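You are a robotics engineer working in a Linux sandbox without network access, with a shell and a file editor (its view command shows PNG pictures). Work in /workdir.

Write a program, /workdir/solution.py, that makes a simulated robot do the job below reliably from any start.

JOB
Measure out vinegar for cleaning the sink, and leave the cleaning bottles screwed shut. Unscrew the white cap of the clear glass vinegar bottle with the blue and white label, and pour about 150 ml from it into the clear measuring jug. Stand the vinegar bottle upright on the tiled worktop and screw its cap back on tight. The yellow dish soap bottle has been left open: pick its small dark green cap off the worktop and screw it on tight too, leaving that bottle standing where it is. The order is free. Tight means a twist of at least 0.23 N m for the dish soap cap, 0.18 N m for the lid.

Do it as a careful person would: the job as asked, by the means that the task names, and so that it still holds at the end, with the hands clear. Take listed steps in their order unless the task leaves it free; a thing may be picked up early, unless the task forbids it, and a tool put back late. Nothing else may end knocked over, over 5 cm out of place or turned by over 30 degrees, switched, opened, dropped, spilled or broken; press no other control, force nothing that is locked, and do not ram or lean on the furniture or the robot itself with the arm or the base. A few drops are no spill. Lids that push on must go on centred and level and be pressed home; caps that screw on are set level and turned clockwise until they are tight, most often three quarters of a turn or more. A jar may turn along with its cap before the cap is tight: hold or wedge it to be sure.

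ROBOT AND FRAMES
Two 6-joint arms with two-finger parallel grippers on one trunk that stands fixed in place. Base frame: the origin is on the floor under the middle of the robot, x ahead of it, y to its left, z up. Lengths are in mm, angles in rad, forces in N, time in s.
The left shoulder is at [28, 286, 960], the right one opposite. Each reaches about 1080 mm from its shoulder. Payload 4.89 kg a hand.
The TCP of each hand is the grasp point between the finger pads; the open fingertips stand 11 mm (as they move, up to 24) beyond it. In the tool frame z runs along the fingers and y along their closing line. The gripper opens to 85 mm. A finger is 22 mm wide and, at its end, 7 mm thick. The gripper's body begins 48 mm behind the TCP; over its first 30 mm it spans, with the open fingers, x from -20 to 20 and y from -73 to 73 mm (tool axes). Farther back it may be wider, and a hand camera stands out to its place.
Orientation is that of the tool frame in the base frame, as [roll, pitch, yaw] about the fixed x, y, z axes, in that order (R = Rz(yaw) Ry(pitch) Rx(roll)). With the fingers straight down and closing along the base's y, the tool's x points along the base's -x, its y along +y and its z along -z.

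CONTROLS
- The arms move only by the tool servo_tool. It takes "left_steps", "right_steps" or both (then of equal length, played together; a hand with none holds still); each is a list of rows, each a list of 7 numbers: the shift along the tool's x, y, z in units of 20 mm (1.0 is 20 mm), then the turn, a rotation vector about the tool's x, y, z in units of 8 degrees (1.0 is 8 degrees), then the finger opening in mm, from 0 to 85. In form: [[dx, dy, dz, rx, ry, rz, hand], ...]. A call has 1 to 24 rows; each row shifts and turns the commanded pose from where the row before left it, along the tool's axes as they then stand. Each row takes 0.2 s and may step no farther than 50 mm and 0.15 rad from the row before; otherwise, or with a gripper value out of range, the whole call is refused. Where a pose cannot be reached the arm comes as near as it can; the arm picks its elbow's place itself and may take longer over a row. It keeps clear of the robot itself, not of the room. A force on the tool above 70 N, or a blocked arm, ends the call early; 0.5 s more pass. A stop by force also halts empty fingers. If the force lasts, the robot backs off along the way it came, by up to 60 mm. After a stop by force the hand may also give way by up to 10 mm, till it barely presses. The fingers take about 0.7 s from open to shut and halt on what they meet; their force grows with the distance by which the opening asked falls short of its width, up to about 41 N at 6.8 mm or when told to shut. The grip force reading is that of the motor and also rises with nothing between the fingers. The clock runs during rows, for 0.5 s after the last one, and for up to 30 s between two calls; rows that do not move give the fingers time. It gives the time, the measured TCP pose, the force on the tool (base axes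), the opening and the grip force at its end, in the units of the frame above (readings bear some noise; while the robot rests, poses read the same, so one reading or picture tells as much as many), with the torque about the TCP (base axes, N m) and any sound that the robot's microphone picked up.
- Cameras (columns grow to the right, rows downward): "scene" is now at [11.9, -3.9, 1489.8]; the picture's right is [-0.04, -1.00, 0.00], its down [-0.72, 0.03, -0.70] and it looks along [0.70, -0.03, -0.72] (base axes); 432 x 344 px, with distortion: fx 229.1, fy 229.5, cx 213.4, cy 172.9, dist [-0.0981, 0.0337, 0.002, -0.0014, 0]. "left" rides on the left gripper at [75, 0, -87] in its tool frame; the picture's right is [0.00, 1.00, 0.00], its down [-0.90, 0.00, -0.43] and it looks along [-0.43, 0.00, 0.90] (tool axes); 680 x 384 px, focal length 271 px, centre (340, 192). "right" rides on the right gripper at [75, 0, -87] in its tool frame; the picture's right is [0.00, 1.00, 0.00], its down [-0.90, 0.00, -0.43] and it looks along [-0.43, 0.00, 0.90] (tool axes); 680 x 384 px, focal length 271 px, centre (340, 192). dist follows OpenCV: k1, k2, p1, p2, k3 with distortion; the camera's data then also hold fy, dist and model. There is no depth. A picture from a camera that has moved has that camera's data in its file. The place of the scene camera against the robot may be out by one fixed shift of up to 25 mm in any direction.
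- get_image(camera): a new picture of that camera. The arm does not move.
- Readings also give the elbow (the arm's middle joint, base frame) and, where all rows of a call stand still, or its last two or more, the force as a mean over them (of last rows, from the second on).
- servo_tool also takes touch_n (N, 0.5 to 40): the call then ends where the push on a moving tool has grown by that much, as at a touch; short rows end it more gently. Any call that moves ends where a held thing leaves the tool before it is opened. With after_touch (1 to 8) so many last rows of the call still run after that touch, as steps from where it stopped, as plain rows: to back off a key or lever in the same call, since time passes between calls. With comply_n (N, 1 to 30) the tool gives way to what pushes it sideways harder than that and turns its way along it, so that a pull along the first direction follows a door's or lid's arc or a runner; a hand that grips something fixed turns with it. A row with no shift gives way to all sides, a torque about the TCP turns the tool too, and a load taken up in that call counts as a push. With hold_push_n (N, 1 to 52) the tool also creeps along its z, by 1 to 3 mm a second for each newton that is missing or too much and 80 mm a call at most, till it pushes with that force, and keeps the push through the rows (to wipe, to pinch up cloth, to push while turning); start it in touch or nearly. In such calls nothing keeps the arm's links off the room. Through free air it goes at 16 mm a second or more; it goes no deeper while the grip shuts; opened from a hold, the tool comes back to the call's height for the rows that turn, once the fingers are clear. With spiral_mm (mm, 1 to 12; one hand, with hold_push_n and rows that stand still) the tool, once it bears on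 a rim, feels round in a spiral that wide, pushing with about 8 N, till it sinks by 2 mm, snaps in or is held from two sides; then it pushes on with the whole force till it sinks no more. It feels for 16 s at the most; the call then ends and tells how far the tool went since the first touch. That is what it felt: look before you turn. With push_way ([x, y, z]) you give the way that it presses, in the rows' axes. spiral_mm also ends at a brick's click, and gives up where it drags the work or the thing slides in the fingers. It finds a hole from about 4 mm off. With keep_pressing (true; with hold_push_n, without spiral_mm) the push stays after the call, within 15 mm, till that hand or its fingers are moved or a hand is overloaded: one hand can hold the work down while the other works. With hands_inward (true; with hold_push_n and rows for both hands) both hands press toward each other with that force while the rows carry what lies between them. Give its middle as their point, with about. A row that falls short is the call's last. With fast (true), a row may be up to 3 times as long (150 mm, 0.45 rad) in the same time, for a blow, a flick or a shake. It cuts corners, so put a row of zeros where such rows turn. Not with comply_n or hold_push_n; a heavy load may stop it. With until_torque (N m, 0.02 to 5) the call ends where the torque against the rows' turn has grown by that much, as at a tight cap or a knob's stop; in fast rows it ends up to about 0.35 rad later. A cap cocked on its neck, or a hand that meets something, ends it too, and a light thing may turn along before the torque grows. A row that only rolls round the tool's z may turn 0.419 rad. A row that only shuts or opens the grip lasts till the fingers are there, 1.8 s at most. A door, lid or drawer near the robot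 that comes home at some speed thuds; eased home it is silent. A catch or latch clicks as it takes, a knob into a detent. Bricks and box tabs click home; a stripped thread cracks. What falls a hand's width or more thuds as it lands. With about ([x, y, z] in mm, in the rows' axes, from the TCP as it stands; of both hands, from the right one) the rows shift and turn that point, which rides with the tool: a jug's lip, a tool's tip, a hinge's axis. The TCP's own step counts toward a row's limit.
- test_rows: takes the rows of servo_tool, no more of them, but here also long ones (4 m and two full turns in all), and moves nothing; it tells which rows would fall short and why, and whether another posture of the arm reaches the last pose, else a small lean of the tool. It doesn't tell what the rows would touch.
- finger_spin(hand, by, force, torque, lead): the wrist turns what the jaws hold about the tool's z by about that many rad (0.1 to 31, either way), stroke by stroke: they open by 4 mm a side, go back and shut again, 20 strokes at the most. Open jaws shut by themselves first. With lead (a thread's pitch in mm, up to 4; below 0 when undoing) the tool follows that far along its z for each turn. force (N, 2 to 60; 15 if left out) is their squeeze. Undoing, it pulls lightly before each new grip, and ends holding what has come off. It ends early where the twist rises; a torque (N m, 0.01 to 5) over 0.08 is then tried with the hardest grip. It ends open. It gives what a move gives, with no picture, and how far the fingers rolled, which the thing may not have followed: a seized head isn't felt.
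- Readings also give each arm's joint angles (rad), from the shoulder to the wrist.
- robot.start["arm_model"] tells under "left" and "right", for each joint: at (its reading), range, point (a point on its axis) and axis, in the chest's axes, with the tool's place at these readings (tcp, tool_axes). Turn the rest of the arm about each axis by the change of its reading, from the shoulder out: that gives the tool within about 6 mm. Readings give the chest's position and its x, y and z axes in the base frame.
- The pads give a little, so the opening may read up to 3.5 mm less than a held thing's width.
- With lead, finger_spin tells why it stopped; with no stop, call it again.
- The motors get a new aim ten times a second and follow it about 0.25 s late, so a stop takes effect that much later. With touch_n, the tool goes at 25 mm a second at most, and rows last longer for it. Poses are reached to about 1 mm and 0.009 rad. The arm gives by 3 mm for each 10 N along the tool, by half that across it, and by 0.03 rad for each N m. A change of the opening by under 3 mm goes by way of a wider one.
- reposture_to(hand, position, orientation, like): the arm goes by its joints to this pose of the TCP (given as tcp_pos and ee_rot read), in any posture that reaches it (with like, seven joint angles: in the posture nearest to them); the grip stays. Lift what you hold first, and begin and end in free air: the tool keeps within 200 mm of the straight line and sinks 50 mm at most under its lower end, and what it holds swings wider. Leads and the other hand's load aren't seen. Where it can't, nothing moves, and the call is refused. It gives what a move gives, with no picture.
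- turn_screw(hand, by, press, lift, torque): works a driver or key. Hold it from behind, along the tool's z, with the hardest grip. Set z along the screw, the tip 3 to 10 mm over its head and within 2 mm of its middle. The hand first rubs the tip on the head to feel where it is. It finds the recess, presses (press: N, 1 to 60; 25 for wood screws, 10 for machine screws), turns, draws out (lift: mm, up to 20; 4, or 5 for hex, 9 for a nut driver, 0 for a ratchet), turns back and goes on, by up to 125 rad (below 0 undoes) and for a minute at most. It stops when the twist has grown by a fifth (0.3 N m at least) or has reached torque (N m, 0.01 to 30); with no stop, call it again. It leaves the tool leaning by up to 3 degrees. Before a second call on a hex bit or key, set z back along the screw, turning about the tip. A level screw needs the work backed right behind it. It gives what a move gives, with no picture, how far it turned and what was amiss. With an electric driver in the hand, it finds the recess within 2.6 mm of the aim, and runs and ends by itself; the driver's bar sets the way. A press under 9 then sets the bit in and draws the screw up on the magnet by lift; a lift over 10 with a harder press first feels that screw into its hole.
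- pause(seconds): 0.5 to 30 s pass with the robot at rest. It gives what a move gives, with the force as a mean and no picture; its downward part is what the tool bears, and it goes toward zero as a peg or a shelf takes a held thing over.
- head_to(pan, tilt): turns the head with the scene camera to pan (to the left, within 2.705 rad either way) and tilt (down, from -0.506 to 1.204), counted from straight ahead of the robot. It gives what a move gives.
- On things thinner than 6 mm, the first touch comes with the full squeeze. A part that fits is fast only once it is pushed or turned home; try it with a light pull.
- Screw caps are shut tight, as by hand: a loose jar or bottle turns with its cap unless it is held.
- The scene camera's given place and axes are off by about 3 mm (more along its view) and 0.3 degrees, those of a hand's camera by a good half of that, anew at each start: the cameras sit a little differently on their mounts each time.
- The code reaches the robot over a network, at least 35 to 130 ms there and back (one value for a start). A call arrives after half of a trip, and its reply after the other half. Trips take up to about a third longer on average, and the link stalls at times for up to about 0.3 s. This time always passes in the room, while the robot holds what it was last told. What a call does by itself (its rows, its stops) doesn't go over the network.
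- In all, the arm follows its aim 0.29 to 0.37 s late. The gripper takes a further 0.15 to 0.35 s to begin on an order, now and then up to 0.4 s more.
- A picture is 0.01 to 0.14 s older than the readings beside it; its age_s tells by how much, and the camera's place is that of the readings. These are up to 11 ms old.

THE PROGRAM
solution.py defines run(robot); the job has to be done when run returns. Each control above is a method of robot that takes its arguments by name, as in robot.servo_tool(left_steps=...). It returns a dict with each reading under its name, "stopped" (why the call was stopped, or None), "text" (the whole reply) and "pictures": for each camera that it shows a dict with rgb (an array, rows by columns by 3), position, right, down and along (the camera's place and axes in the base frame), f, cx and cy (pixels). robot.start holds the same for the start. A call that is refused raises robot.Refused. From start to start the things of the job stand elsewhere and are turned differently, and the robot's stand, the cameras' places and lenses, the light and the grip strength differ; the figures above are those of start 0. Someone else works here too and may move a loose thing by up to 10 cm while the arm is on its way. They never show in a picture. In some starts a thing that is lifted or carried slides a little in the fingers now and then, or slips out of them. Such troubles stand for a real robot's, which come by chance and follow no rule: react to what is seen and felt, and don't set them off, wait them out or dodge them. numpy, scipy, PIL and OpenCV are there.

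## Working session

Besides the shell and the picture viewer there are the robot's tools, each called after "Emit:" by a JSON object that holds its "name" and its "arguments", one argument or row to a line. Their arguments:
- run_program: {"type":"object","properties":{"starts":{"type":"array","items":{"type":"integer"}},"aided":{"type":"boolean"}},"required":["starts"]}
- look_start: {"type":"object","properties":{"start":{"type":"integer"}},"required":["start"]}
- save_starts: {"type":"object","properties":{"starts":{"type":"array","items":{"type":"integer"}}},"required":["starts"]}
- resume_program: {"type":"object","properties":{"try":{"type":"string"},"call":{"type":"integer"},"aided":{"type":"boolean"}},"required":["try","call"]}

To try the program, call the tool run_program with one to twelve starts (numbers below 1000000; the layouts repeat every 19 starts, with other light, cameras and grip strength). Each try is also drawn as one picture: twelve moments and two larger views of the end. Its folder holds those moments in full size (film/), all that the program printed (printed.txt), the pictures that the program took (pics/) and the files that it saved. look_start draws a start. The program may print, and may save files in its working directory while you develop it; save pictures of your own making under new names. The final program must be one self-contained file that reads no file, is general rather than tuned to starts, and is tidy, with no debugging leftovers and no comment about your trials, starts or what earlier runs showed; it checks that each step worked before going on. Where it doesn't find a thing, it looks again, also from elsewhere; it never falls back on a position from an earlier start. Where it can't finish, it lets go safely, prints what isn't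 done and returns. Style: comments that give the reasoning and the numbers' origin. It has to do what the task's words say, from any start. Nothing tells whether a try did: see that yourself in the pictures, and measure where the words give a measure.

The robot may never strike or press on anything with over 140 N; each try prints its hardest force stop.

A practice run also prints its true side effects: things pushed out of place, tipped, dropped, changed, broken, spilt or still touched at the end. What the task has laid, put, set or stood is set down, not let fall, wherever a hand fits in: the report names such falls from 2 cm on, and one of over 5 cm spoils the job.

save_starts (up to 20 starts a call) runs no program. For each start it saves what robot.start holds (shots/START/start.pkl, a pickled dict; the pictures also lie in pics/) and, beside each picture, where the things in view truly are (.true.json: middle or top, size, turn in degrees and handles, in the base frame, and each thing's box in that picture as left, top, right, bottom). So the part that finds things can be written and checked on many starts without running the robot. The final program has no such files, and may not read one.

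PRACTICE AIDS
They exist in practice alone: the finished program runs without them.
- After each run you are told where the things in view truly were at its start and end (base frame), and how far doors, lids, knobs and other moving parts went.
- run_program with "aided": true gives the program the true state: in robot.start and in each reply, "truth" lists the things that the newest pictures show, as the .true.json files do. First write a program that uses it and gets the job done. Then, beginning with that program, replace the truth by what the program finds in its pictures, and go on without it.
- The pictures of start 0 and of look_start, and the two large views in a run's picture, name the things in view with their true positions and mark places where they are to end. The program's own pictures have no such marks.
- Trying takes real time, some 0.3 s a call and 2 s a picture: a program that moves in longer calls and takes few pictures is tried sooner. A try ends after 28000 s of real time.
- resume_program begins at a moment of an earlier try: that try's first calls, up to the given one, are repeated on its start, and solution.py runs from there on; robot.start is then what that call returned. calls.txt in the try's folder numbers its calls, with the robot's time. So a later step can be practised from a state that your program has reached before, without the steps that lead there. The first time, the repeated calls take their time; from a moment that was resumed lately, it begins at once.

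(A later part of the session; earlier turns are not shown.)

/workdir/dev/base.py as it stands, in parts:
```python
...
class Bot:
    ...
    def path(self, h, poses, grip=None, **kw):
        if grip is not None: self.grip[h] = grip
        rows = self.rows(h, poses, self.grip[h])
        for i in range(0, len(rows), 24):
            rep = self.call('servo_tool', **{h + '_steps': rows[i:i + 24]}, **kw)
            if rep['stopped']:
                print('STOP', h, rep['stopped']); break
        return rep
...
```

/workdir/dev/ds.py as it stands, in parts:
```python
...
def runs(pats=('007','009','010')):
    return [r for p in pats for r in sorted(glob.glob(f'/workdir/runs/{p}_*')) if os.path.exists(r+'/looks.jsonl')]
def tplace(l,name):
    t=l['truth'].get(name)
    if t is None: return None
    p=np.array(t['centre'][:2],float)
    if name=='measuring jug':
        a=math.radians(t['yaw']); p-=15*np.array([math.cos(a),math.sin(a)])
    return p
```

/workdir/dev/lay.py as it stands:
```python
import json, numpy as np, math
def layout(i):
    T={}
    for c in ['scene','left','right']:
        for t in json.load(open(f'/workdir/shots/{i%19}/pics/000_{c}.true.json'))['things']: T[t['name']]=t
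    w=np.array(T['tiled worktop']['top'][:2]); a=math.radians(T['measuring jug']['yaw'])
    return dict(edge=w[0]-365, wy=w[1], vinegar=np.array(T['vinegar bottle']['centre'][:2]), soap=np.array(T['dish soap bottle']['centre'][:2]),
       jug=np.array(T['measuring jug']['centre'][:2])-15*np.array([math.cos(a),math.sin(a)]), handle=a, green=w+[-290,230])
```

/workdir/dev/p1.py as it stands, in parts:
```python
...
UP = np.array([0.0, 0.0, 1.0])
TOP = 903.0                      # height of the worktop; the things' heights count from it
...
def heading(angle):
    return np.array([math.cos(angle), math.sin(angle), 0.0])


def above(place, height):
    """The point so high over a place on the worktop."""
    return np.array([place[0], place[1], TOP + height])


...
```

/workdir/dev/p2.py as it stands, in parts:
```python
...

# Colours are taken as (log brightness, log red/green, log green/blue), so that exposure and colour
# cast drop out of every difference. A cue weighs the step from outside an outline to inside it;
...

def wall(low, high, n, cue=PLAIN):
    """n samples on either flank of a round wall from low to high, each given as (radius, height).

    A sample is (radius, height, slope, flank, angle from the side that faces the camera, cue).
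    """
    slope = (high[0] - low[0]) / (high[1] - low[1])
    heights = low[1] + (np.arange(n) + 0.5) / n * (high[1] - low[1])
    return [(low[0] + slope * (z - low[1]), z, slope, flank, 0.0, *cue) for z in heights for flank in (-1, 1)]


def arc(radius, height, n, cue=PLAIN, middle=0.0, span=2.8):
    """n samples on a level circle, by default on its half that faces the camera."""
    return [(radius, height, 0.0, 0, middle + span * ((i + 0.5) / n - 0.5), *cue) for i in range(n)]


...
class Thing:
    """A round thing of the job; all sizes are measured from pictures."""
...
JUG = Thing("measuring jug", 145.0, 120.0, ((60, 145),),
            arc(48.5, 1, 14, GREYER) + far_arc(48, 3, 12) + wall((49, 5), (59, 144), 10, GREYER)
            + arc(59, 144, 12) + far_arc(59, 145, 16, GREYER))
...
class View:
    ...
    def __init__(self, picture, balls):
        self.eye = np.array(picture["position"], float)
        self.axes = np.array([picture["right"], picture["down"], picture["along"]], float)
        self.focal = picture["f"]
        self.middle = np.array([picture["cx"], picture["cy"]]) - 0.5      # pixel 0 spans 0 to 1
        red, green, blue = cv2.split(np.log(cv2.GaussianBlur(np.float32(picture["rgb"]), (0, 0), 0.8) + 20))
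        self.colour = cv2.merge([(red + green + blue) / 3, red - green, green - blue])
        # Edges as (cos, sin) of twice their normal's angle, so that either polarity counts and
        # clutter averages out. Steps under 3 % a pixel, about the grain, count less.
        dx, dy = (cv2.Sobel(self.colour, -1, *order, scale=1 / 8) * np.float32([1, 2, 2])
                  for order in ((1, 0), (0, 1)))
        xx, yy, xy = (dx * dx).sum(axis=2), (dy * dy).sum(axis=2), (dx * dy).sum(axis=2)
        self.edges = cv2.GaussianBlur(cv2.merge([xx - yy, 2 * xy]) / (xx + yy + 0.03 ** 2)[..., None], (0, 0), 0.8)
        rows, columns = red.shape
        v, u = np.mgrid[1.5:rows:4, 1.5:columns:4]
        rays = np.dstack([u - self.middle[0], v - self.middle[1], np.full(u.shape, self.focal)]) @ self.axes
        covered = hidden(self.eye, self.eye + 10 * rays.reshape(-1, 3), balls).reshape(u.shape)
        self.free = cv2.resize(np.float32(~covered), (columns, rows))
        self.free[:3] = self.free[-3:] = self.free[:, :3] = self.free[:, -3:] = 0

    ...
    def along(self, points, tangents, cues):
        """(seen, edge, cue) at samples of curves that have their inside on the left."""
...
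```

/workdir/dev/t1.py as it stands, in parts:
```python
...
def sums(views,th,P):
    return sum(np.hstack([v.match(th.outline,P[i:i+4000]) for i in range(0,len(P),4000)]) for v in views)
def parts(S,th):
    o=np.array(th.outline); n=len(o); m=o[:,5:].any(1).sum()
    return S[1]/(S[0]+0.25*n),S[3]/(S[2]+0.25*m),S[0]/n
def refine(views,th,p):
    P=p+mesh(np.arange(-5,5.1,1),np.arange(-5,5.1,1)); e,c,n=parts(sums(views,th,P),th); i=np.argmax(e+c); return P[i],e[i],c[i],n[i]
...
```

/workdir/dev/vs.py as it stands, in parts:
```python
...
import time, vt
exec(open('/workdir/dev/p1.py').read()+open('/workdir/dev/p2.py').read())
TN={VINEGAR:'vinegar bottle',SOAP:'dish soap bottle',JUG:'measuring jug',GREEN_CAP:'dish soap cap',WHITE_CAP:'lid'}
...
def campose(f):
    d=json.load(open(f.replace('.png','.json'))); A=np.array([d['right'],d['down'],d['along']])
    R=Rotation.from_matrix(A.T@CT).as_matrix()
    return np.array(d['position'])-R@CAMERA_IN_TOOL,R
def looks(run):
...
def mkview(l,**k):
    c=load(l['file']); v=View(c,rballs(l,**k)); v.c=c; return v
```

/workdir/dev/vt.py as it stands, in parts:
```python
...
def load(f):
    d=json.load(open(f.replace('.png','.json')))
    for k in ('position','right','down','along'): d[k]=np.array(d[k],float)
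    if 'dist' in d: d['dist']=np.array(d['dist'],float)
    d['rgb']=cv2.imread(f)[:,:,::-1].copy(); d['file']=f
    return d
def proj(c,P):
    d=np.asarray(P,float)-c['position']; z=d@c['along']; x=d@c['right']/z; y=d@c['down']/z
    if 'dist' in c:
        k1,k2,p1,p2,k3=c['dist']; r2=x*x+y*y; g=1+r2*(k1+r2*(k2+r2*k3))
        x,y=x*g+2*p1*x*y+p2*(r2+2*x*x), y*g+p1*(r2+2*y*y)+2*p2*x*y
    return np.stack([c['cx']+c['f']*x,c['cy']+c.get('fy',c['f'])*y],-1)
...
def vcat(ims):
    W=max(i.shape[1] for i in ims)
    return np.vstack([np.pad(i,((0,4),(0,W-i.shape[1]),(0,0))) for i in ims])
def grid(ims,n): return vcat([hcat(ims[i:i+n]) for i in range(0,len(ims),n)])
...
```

View /tmp/m.png

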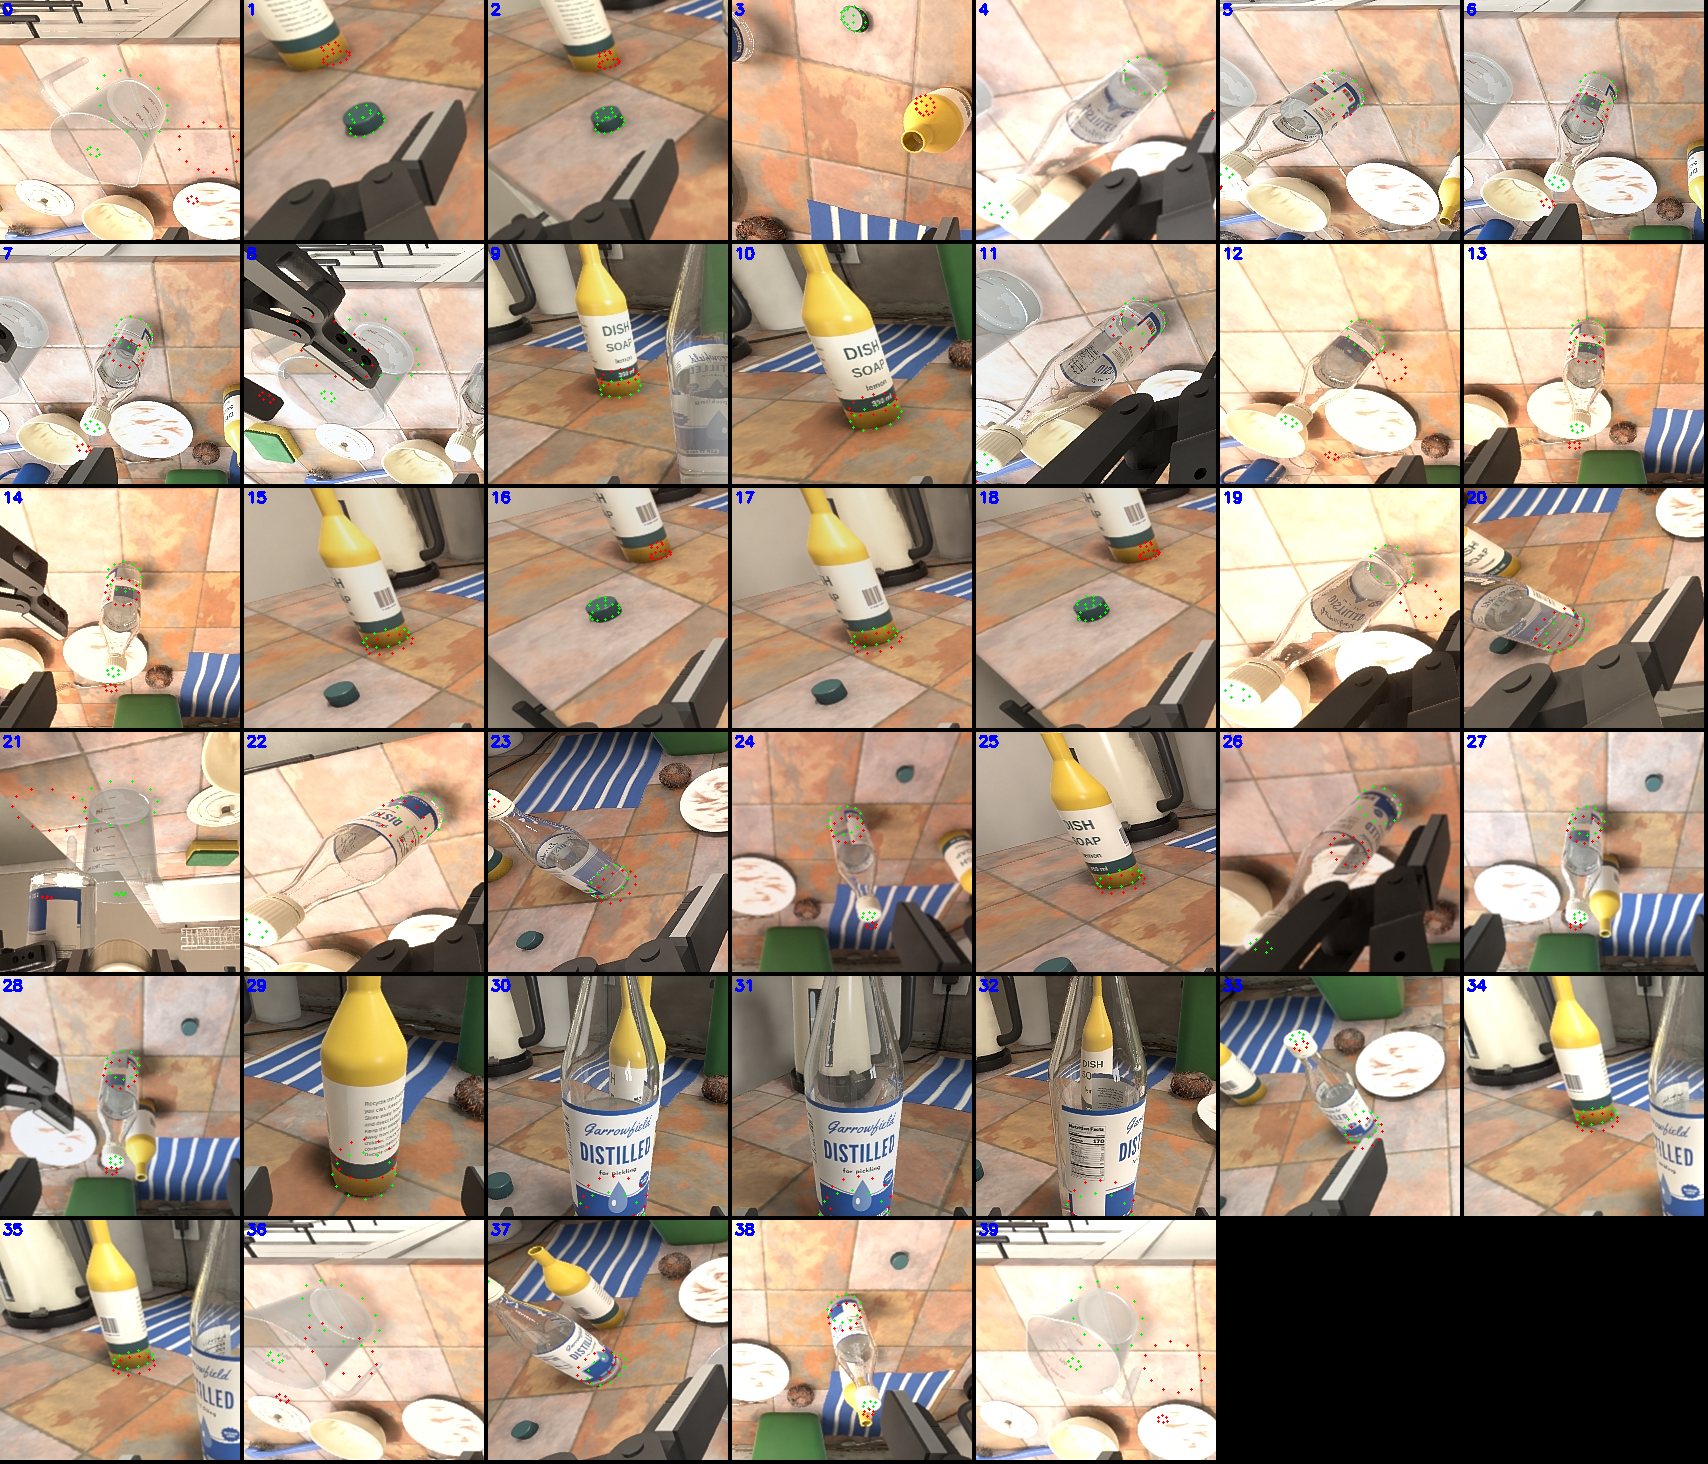

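```bash
cd /workdir; python3 - <<'E'
s=open('dev/p2.py').read()
a=s.index('# Colours are taken'); b=s.index('def wall')
s=s[:a]+'''# Colours are taken from logarithms, as (brightness, red - green, green - blue, teal), so that
# exposure and colour cast drop out of a difference. A cue weighs the step from outside an outline
# to inside it; its weights are about one over the step that the thing makes.
PLAIN = (0, 0, 0, 0)
BRIGHTER = (6, 0, 0, 0)
GREYER = (0, -12, -12, 0)        # glass and label against the reddish tiles
YELLOWER = (0, 0, 3, 0)
GREENER = (0, 0, 0, 2.5)


'''+s[b:]
s=s.replace("self.colour = cv2.merge([(red + green + blue) / 3, red - green, green - blue])","self.colour = cv2.merge([(red + green + blue) / 3, red - green, green - blue,\n                                 green - red - abs(green - blue)])")
s=s.replace("np.float32([1, 2, 2])","np.float32([1, 2, 2, 0])")
open('dev/p2.py','w').write(s)
E
cat > /tmp/f.py <<'E'
import sys; sys.path.insert(0,'/workdir/dev')
from t1 import *
D=[]
for r in runs():
    L=looks(r); S=[l for l in L if l['tag']=='survey']; D.append((r,S[-1],[mkview(l) for l in S]))
for rad in (5,6,7,8,9,10):
  print(rad,[ (out,np.round(np.mean([np.array(parts(sums(V,th,(tplace(l,'measuring jug')+out*heading(math.radians(l['truth']['measuring jug']['yaw']))[:2])[None]),th))[:2,0] for r,l,V in D for th in [Thing('h',0,0,(),wall((rad,40),(rad,120),10,GREYER))]],0),2).tolist()) for out in (90,93,95,97,100)])
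for z in range(10,150,10):
  print(z,[np.round(np.mean([np.array(parts(sums(V,th,(tplace(l,'measuring jug')+95*heading(math.radians(l['truth']['measuring jug']['yaw']))[:2])[None]),th))[:2,0] for r,l,V in D for th in [Thing('h',0,0,(),wall((8,z-5),(8,z+5),2,GREYER))]],0),2).tolist()],end=' ')
print()
th=Thing('h',0,0,(),wall((8,35),(8,125),12,GREYER)+arc(8,30,4,GREYER))
A=np.radians(np.arange(0,360,1.5))
for r,l,V in D:
    p=refine(V,JUG,tplace(l,'measuring jug'))[0]; P=p+95*np.stack([np.cos(A),np.sin(A)],1)
    e,c,n=parts(sums(V,th,P),th); s=e*np.clip(0.3+c,0,1); d=abs((np.degrees(A)-l['truth']['measuring jug']['yaw']+180)%360-180)
    i=np.argmax(np.where(d<10,s,-9)); j=np.argmax(np.where(d>15,s,-9)); print(r[-7:],round(d[i],1),np.round([s[i],e[i],c[i],n[i]],2),round(d[j]),np.round([s[j],e[j],c[j],n[j]],2))
E
python3 /tmp/f.py
```

```text
5 [(90, [0.12, 0.09]), (93, [0.16, 0.13]), (95, [0.18, 0.15]), (97, [0.18, 0.15]), (100, [0.12, 0.09])]
6 [(90, [0.11, 0.11]), (93, [0.17, 0.15]), (95, [0.21, 0.17]), (97, [0.2, 0.16]), (100, [0.1, 0.09])]
7 [(90, [0.11, 0.13]), (93, [0.19, 0.17]), (95, [0.23, 0.18]), (97, [0.21, 0.16]), (100, [0.1, 0.09])]
8 [(90, [0.12, 0.15]), (93, [0.2, 0.18]), (95, [0.22, 0.18]), (97, [0.19, 0.15]), (100, [0.11, 0.09])]
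9 [(90, [0.13, 0.15]), (93, [0.2, 0.18]), (95, [0.2, 0.17]), (97, [0.17, 0.14]), (100, [0.12, 0.1])]
10 [(90, [0.14, 0.15]), (93, [0.18, 0.17]), (95, [0.16, 0.15]), (97, [0.14, 0.13]), (100, [0.12, 0.1])]
10 [[-0.04, 0.04]] 20 [[0.02, 0.14]] 30 [[0.09, 0.26]] 40 [[0.22, 0.21]] 50 [[0.27, 0.19]] 60 [[0.27, 0.18]] 70 [[0.24, 0.22]] 80 [[0.23, 0.2]] 90 [[0.21, 0.19]] 100 [[0.21, 0.17]] 110 [[0.18, 0.1]] 120 [[0.11, 0.08]] 130 [[-0.02, 0.06]] 140 [[-0.06, 0.01]] 
_start1 1.5 [0.21 0.34 0.32 2.86] 16 [ 0.03  0.09 -0.01  3.06]
start16 0.5 [0.11 0.15 0.44 3.  ] 102 [0.03 0.07 0.08 3.64]
_start3 2.5 [0.11 0.26 0.14 4.  ] 175 [0.05 0.1  0.18 2.  ]
start21 0.5 [0.06 0.14 0.11 2.48] 16 [0.07 0.17 0.12 2.68]
start26 1.5 [0.21 0.31 0.37 2.  ] 171 [ 0.03  0.11 -0.01  3.  ]
start42 0.5 [0.33 0.37 0.59 2.93] 164 [0.04 0.11 0.1  1.43]
start43 2.5 [0.09 0.16 0.27 1.12] 172 [0.08 0.16 0.17 2.57]
start44 0.5 [0.25 0.38 0.37 1.47] 120 [0.05 0.11 0.14 2.21]
start46 2.0 [0.17 0.28 0.28 2.  ] 71 [0.05 0.16 0.03 1.38]
start47 2.5 [0.06 0.14 0.13 2.25] 23 [0.04 0.07 0.21 2.61]
start48 1.5 [0.1  0.22 0.13 2.4 ] 16 [0.06 0.14 0.15 2.54]
start49 3.0 [ 0.04  0.2  -0.09  3.  ] 18 [0.05 0.14 0.06 3.  ]
start51 0.5 [ 0.02  0.06 -0.02  0.16] 46 [0.04 0.07 0.24 1.32]
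start52 0.0 [0.19 0.25 0.45 0.99] 27 [0.06 0.11 0.19 1.  ]
start56 1.0 [0.08 0.22 0.04 2.99] 148 [0.02 0.07 0.01 2.65]
```

```bash
cd /workdir; cat > /tmp/f.py <<'E'
import sys; sys.path.insert(0,'/workdir/dev')
from t1 import *
ims=[]
for r in runs():
    if r[-2:] not in ('21','43','47','48','49','51','56','16'): continue
    L=looks(r); S=[l for l in L if l['tag'] in('survey',)][-2:]+[l for l in L if l['tag'] in('watch',)][:1]
    for l in S:
        c=load(l['file']); p=tplace(l,'measuring jug'); h=heading(math.radians(l['truth']['measuring jug']['yaw']))
        pts=proj(c,np.array([above(p,z)+o*h for o,z in ((60,130),(75,130),(95,130),(95,100),(95,70),(95,30),(-60,145),(-72,145))]))
        m=np.clip(proj(c,above(p,70)).astype(int)-[110,80],0,[680-220,384-160])
        im=cv2.resize(c['rgb'][m[1]:m[1]+160,m[0]:m[0]+220,::-1],None,fx=1.5,fy=1.5,interpolation=cv2.INTER_CUBIC)
        for x in pts: cv2.circle(im,tuple(((x-m)*1.5).astype(int)),1,(0,0,255),-1)
        cv2.putText(im,r[-2:],(2,14),0,0.5,(255,0,0),2); ims.append(im)
cv2.imwrite('/tmp/m.png',grid(ims,6))
E
python3 /tmp/f.py
```

```text
(no output)
```

View /tmp/m.png

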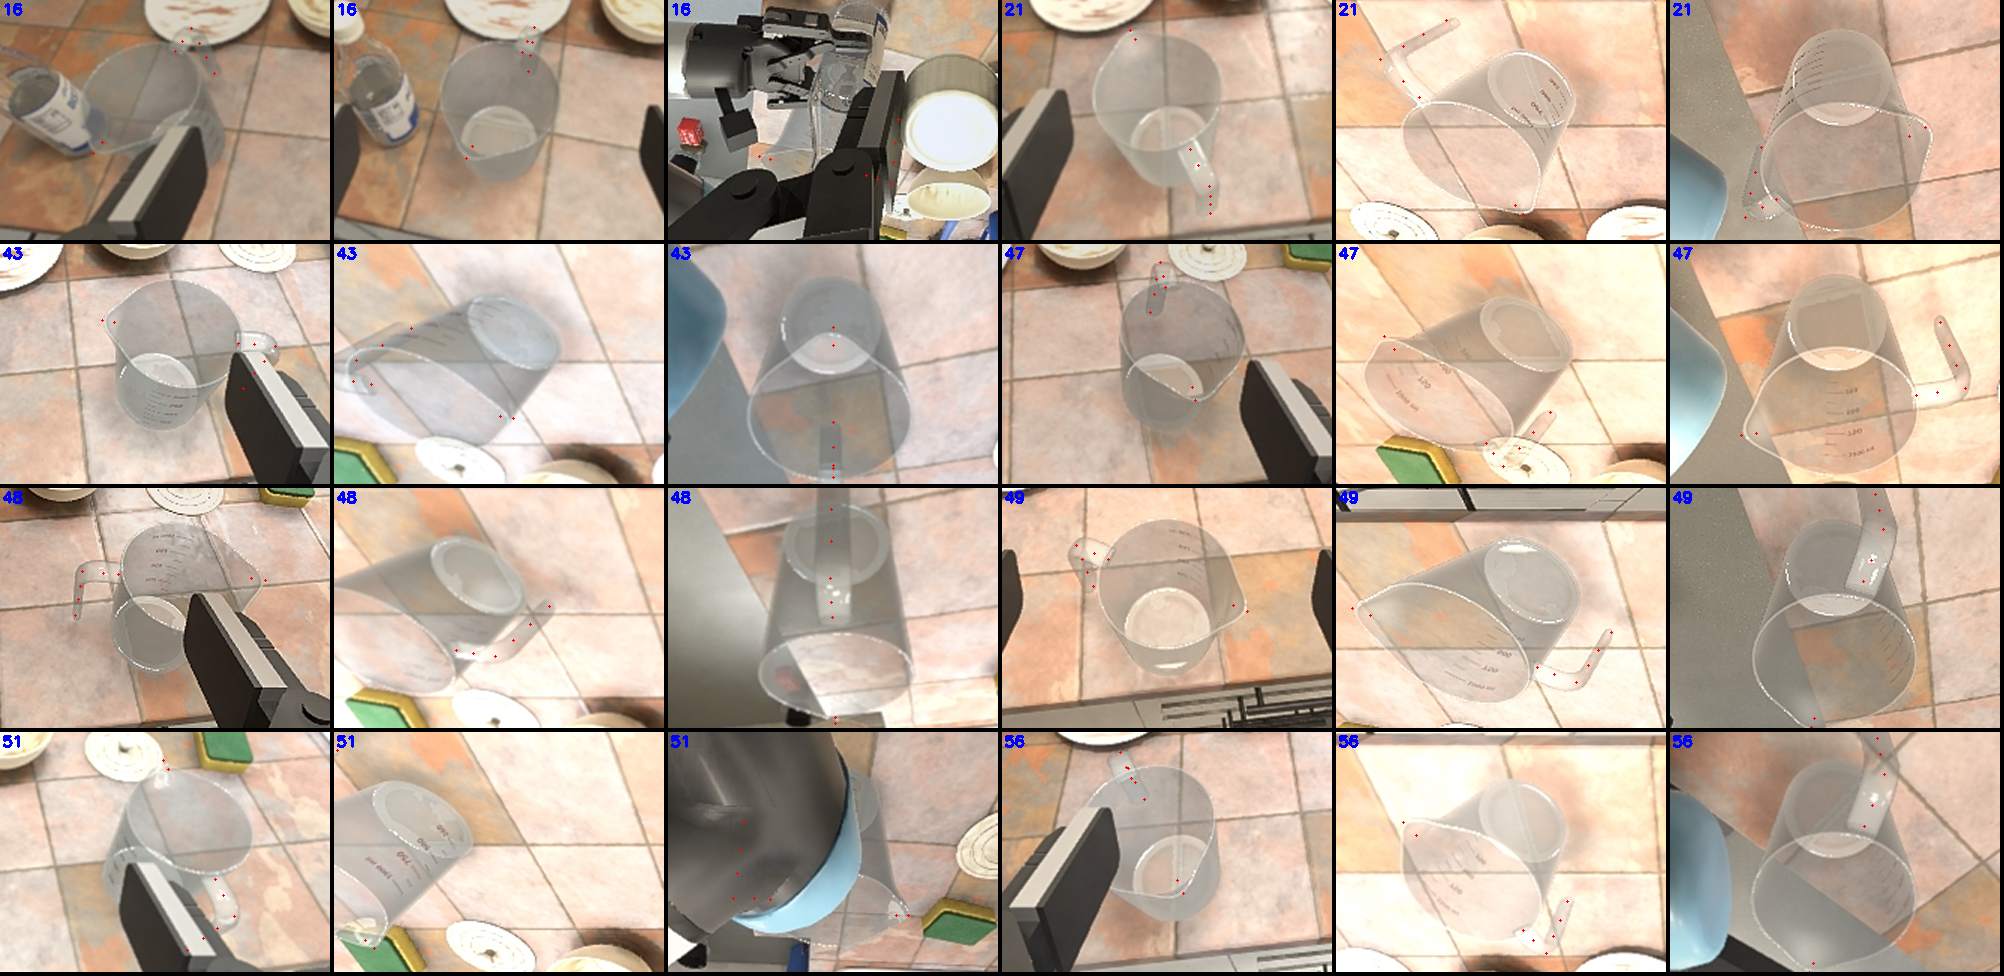

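```bash
cd /workdir; cat > /tmp/f.py <<'E'
import sys; sys.path.insert(0,'/workdir/dev')
from t1 import *
D=[]
for r in runs():
    L=looks(r); S=[l for l in L if l['tag']=='survey']; V=[mkview(l) for l in S]; D.append((r,S[-1],V,refine(V,JUG,tplace(S[-1],'measuring jug'))[0]))
def lines(V,p,A,segs):
    """segs: (out0,aside0,z0,out1,aside1,z1,n) mirrored"""
    P=[];T=[]
    for a,b,n in segs:
        for m in (1,-1):
            a_,b_=np.array(a)*[1,m,1],np.array(b)*[1,m,1]
            for i in range(n): P.append(a_+(i+.5)/n*(b_-a_)); T.append(m*(b_-a_)/np.linalg.norm(b_-a_))
    R=Rotation.from_rotvec(np.outer(A,UP)).as_matrix().transpose(0,2,1)
    P=np.array(P)@R+above(p,0); T=np.array(T)@R
    S=0
    for v in V:
        seen,e,c=v.along(P,T,np.array(GREYER)); S=S+np.array([(seen*t).sum(1) for t in (1,e,1,c)])
    return S
def tr(segs): return np.round(np.mean([(lambda S:[S[1]/(S[0]+3),S[3]/(S[0]+3)])(lines(V,p,np.radians([l['truth']['measuring jug']['yaw']]),segs)[:,0]) for r,l,V,p in D],0),2).tolist()
for z in (124,128,132,136):
    print('bar',z,[(w,tr([((92,w,z),(64,w,z),6)])) for w in (6,8,10,12)])
for z in (140,143,146):
  for tip in (72,75,78):
    print('spout',z,tip,[(a,tr([((-59*math.cos(a),59*math.sin(a),145),(-tip,3,z),6)])) for a in (0.35,0.45,0.55,0.65)])
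th=Thing('h',0,0,(),wall((7.5,35),(7.5,120),8,GREYER))
A=np.radians(np.arange(0,360,1.5))
for r,l,V,p in D:
    P=p+95*np.stack([np.cos(A),np.sin(A)],1)
    S=sums(V,th,P)+lines(V,p,A,[((92,10,130),(64,10,130),5),((-50,31,145),(-75,3,144),6)])
    e,c,n=parts(S,th); s=e*np.clip(0.3+c,0,1); d=abs((np.degrees(A)-l['truth']['measuring jug']['yaw']+180)%360-180)
    i=np.argmax(np.where(d<10,s,-9)); j=np.argmax(np.where(d>20,s,-9)); print(r[-7:],round(d[i],1),np.round([s[i],e[i],c[i],n[i]],2),round(d[j]),np.round([s[j],e[j],c[j],n[j]],2))
E
python3 /tmp/f.py
```

```text
bar 124 [(6, [0.12, 0.14]), (8, [0.09, 0.17]), (10, [0.06, 0.18]), (12, [0.07, 0.19])]
bar 128 [(6, [0.15, 0.22]), (8, [0.22, 0.3]), (10, [0.23, 0.36]), (12, [0.2, 0.37])]
bar 132 [(6, [0.15, 0.26]), (8, [0.29, 0.38]), (10, [0.38, 0.46]), (12, [0.34, 0.45])]
bar 136 [(6, [0.17, 0.27]), (8, [0.27, 0.36]), (10, [0.33, 0.4]), (12, [0.3, 0.38])]
spout 140 72 [(0.35, [0.27, 0.14]), (0.45, [0.35, 0.19]), (0.55, [0.38, 0.21]), (0.65, [0.39, 0.22])]
spout 140 75 [(0.35, [0.26, 0.2]), (0.45, [0.33, 0.25]), (0.55, [0.36, 0.27]), (0.65, [0.37, 0.28])]
spout 140 78 [(0.35, [0.23, 0.21]), (0.45, [0.29, 0.26]), (0.55, [0.31, 0.29]), (0.65, [0.31, 0.29])]
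spout 143 72 [(0.35, [0.29, 0.13]), (0.45, [0.36, 0.18]), (0.55, [0.39, 0.2]), (0.65, [0.4, 0.21])]
spout 143 75 [(0.35, [0.27, 0.2]), (0.45, [0.34, 0.25]), (0.55, [0.37, 0.27]), (0.65, [0.38, 0.28])]
spout 143 78 [(0.35, [0.24, 0.21]), (0.45, [0.29, 0.26]), (0.55, [0.31, 0.28]), (0.65, [0.32, 0.28])]
spout 146 72 [(0.35, [0.28, 0.13]), (0.45, [0.35, 0.17]), (0.55, [0.38, 0.2]), (0.65, [0.39, 0.21])]
spout 146 75 [(0.35, [0.26, 0.18]), (0.45, [0.33, 0.23]), (0.55, [0.35, 0.26]), (0.65, [0.36, 0.26])]
spout 146 78 [(0.35, [0.23, 0.19]), (0.45, [0.29, 0.24]), (0.55, [0.3, 0.26]), (0.65, [0.31, 0.26])]
_start1 1.5 [0.2  0.32 0.31 6.96] 112 [0.03 0.08 0.15 7.12]
start16 0.5 [0.16 0.23 0.37 7.87] 122 [0.07 0.14 0.21 7.34]
_start3 1.0 [0.16 0.33 0.19 7.7 ] 91 [0.07 0.15 0.18 4.9 ]
start21 1.0 [0.22 0.34 0.36 5.88] 54 [0.03 0.09 0.   5.74]
start26 1.5 [0.24 0.35 0.38 5.5 ] 44 [0.05 0.1  0.23 5.5 ]
start42 1.0 [0.35 0.4  0.56 5.09] 110 [0.06 0.14 0.16 4.44]
start43 2.5 [0.21 0.36 0.28 3.59] 32 [0.05 0.1  0.15 2.52]
start44 0.5 [0.3  0.41 0.43 3.8 ] 179 [0.05 0.13 0.07 5.69]
start46 1.0 [0.22 0.33 0.37 4.79] 84 [0.05 0.12 0.1  4.68]
start47 2.5 [0.13 0.25 0.2  4.72] 136 [0.06 0.17 0.05 2.78]
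start48 0.0 [0.17 0.36 0.17 4.38] 141 [0.08 0.14 0.26 1.94]
start49 0.0 [0.13 0.33 0.1  6.38] 153 [ 0.03  0.13 -0.04  5.44]
start51 1.0 [0.3  0.43 0.39 1.97] 44 [0.12 0.19 0.33 2.46]
start52 1.5 [0.37 0.42 0.57 3.13] 42 [0.09 0.21 0.13 3.22]
start56 1.0 [0.11 0.27 0.1  6.37] 179 [0.05 0.1  0.19 5.88]
```

```bash
cd /workdir; cat > /tmp/g.py <<'E'
import sys; sys.path.insert(0,'/workdir/dev')
from t1 import *
from lay import layout
for d in [f'/workdir/shots/{i}' for i in range(19)]+runs():
    n=int(d.split('start')[-1].split('/')[-1]); ly=layout(n)
    pose={h:campose(f'{d}/pics/000_{h}.png') for h in ('left','right')}
    V=[mkview(dict(file=f'{d}/pics/000_{h}.png',cam=h,pose=pose,width={'left':85,'right':85})) for h in pose]
    def best(P,T,xs):
        S=0
        for v in V:
            seen,e,c=v.along(P,T,-np.array(GREYER)); S=S+np.array([(seen*t).sum(1) for t in (1,e,1,c)])
        e,c=S[1]/(S[0]+P.shape[1]/4),S[3]/(S[0]+P.shape[1]/4); s=e*np.clip(c,0,1); i=np.argmax(s); j=np.argmax(np.where(abs(xs-xs[i])>25,s,-9))
        return xs[i],np.round([s[i],e[i],c[i]],2),xs[j],np.round([s[j],e[j],c[j]],2)
    xs=np.arange(300,700,2.); Y,X=np.meshgrid(np.arange(-400,500,10.),xs)
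    a=best(np.dstack([X,Y,X*0+TOP]),np.array([0,-1.,0]),xs)
    ys=np.arange(400,1000,2.); X,Y=np.meshgrid(a[0]+np.arange(20,260,5.),ys)
    b=best(np.dstack([X,Y,X*0+TOP]),np.array([-1.,0,0]),ys)
    print(n,pose['left'][0].round(),pose['right'][0].round(),a[0]-ly['edge'],*a[1:],'|',b[0]-ly['wy']-690,*b[1:])
E
python3 /tmp/g.py
```

```text
0 [ 434.  193. 1259.] [ 365. -132. 1259.] -15.0 [0.4  0.63 0.64] 600.0 [0.03 0.13 0.19] | 10.0 [0.5  0.66 0.75] 582.0 [0.42 0.67 0.63]
1 [ 341.  188. 1300.] [ 378.  -83. 1320.] -21.0 [0.53 0.73 0.73] 600.0 [0.02 0.19 0.1 ] | 10.0 [0.48 0.66 0.73] 634.0 [0.31 0.53 0.58]
2 [ 410.  241. 1290.] [ 374. -104. 1259.] -25.0 [0.44 0.65 0.67] 636.0 [0.01 0.29 0.05] | 16.0 [0.43 0.63 0.67] 586.0 [0.36 0.62 0.58]
3 [ 373.  107. 1295.] [ 359. -147. 1331.] -17.0 [0.59 0.77 0.76] 694.0 [0.03 0.17 0.15] | 10.0 [0.44 0.64 0.68] 534.0 [0.41 0.66 0.62]
4 [ 414.  232. 1259.] [ 426. -207. 1258.] -19.0 [0.55 0.75 0.73] 598.0 [0.03 0.16 0.19] | 16.0 [0.46 0.62 0.74] 588.0 [0.44 0.68 0.65]
5 [ 359.  145. 1324.] [ 353. -162. 1336.] -15.0 [0.6  0.76 0.79] 690.0 [0.04 0.4  0.11] | 8.0 [0.45 0.63 0.72] 532.0 [0.36 0.58 0.62]
6 [ 363.  136. 1259.] [ 443. -171. 1259.] -13.0 [0.27 0.65 0.42] 548.0 [0.04 0.3  0.12] | -74.0 [0.38 0.63 0.6 ] 674.0 [0.37 0.58 0.64]
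7 [ 330.  203. 1314.] [ 382.  -66. 1259.] -21.0 [0.54 0.73 0.73] 598.0 [0.02 0.23 0.09] | -78.0 [0.4  0.64 0.63] 718.0 [0.38 0.61 0.62]
8 [ 323.  216. 1348.] [ 383.  -62. 1327.] -13.0 [0.58 0.74 0.78] 684.0 [0.06 0.44 0.13] | 12.0 [0.43 0.6  0.71] 634.0 [0.38 0.63 0.6 ]
9 [ 318.  223. 1335.] [ 372. -109. 1259.] -19.0 [0.52 0.71 0.72] 690.0 [0.03 0.19 0.16] | 10.0 [0.39 0.56 0.68] 632.0 [0.38 0.62 0.63]
10 [ 349.  168. 1321.] [ 357. -152. 1294.] -19.0 [0.52 0.71 0.73] 602.0 [0.02 0.14 0.14] | 6.0 [0.48 0.64 0.75] 580.0 [0.43 0.65 0.67]
11 [ 368.  299. 1347.] [ 375. -100. 1259.] -23.0 [0.48 0.7  0.69] 636.0 [0.02 0.16 0.1 ] | 10.0 [0.46 0.64 0.73] 632.0 [0.38 0.63 0.6 ]
12 [ 346.  176. 1298.] [ 356. -155. 1320.] -25.0 [0.48 0.67 0.72] 636.0 [0.03 0.29 0.1 ] | -80.0 [0.43 0.65 0.67] 620.0 [0.39 0.58 0.68]
13 [ 361.  143. 1340.] [ 424. -212. 1259.] -17.0 [0.53 0.71 0.74] 586.0 [0.03 0.31 0.11] | -74.0 [0.4  0.63 0.63] 674.0 [0.34 0.55 0.61]
14 [ 358.  150. 1330.] [ 440. -177. 1259.] -13.0 [0.39 0.6  0.65] 684.0 [0.04 0.46 0.08] | 16.0 [0.44 0.66 0.66] 588.0 [0.42 0.68 0.62]
15 [ 417.  226. 1259.] [ 376.  -95. 1281.] -15.0 [0.61 0.76 0.81] 688.0 [0.05 0.32 0.15] | 10.0 [0.51 0.66 0.77] 584.0 [0.43 0.65 0.66]
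16 [ 323.  214. 1356.] [ 386.  -41. 1259.] -21.0 [0.48 0.68 0.7 ] 404.0 [0.02 0.24 0.09] | 8.0 [0.43 0.63 0.67] 632.0 [0.42 0.65 0.65]
17 [ 325.  211. 1342.] [ 379.  -84. 1259.] -17.0 [0.43 0.65 0.66] 688.0 [0.06 0.34 0.18] | -74.0 [0.41 0.65 0.63] 674.0 [0.38 0.61 0.62]
18 [ 418.  225. 1259.] [ 381.  -70. 1259.] -19.0 [0.4  0.58 0.68] 600.0 [0.02 0.17 0.11] | 6.0 [0.48 0.68 0.71] 630.0 [0.43 0.68 0.63]
1 [ 341.  188. 1300.] [ 378.  -83. 1320.] -21.0 [0.53 0.73 0.73] 600.0 [0.02 0.19 0.1 ] | 10.0 [0.48 0.66 0.73] 634.0 [0.31 0.53 0.58]
16 [ 323.  214. 1356.] [ 386.  -41. 1259.] -21.0 [0.48 0.68 0.7 ] 404.0 [0.02 0.24 0.09] | 8.0 [0.43 0.63 0.67] 632.0 [0.42 0.65 0.65]
3 [ 373.  107. 1295.] [ 359. -147. 1331.] -17.0 [0.59 0.77 0.76] 694.0 [0.03 0.17 0.15] | 10.0 [0.44 0.64 0.68] 534.0 [0.41 0.66 0.62]
21 [ 348.  171. 1308.] [ 372. -110. 1321.] -25.0 [0.5  0.67 0.74] 636.0 [0.05 0.32 0.16] | 12.0 [0.34 0.56 0.6 ] 580.0 [0.3  0.53 0.57]
26 [ 385.  276. 1313.] [ 376.  -95. 1302.] -19.0 [0.53 0.72 0.73] 600.0 [0.01 0.18 0.07] | -76.0 [0.39 0.63 0.63] 722.0 [0.38 0.6  0.64]
42 [ 342.  182. 1343.] [ 360. -146. 1332.] -21.0 [0.53 0.69 0.76] 600.0 [0.01 0.13 0.11] | 10.0 [0.46 0.66 0.71] 584.0 [0.4  0.64 0.62]
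43 [ 440.  176. 1259.] [ 359. -148. 1318.] -13.0 [0.43 0.7  0.61] 690.0 [0.02 0.25 0.09] | 6.0 [0.43 0.63 0.68] 528.0 [0.41 0.66 0.62]
44 [ 434.  191. 1259.] [ 338. -190. 1312.] -13.0 [0.3  0.66 0.45] 686.0 [0.04 0.38 0.1 ] | 14.0 [0.5  0.66 0.75] 586.0 [0.46 0.7  0.66]
46 [ 322.  216. 1353.] [ 368. -122. 1258.] -21.0 [0.52 0.7  0.73] 686.0 [0.04 0.29 0.15] | -76.0 [0.41 0.63 0.64] 722.0 [0.34 0.54 0.63]
47 [ 329.  206. 1337.] [ 370. -118. 1290.] -17.0 [0.57 0.73 0.77] 538.0 [0.06 0.46 0.14] | 10.0 [0.41 0.58 0.69] 634.0 [0.4  0.62 0.64]
48 [ 477.  294. 1259.] [ 370. -117. 1258.] -13.0 [0.39 0.7  0.55] 586.0 [0.02 0.34 0.05] | 12.0 [0.48 0.66 0.73] 586.0 [0.4  0.65 0.63]
49 [ 384.  278. 1332.] [ 373. -106. 1258.] -25.0 [0.35 0.56 0.63] 636.0 [0.03 0.25 0.12] | -76.0 [0.42 0.65 0.64] 720.0 [0.37 0.63 0.59]
51 [ 411.  236. 1259.] [ 369. -121. 1292.] -19.0 [0.53 0.73 0.73] 600.0 [0.02 0.26 0.08] | 14.0 [0.4  0.64 0.63] 584.0 [0.29 0.58 0.5 ]
52 [ 348.  172. 1283.] [ 365. -129. 1259.] -19.0 [0.57 0.74 0.77] 678.0 [0.05 0.5  0.11] | -78.0 [0.44 0.67 0.66] 668.0 [0.44 0.65 0.66]
56 [ 416.  228. 1259.] [ 374. -101. 1290.] -19.0 [0.54 0.72 0.74] 404.0 [0.03 0.26 0.12] | 10.0 [0.46 0.67 0.69] 634.0 [0.43 0.66 0.65]
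```

```bash
cd /workdir; cat > /tmp/h.py <<'E'
import sys; sys.path.insert(0,'/workdir/dev')
from t1 import *
rows=[]
for tag,name,z in (('lid','lid',236),('mouth_vinegar bottle','vinegar bottle',233),('mouth_dish soap bottle','dish soap bottle',186)):
    ims=[]
    for r in runs(('009','010')):
        for l in looks(r):
            if l['tag']!=tag: continue
            c=load(l['file']); p=tplace(l,name); m=proj(c,above(p,z)).round().astype(int)-[38,46]
            ims.append(cv2.resize(c['rgb'][m[1]:m[1]+84,m[0]:m[0]+76,::-1],None,fx=2,fy=2,interpolation=cv2.INTER_CUBIC))
    rows.append(grid(ims,12))
cv2.imwrite('/tmp/m.png',vcat(rows))
E
python3 /tmp/h.py
```

```text
(no output)
```

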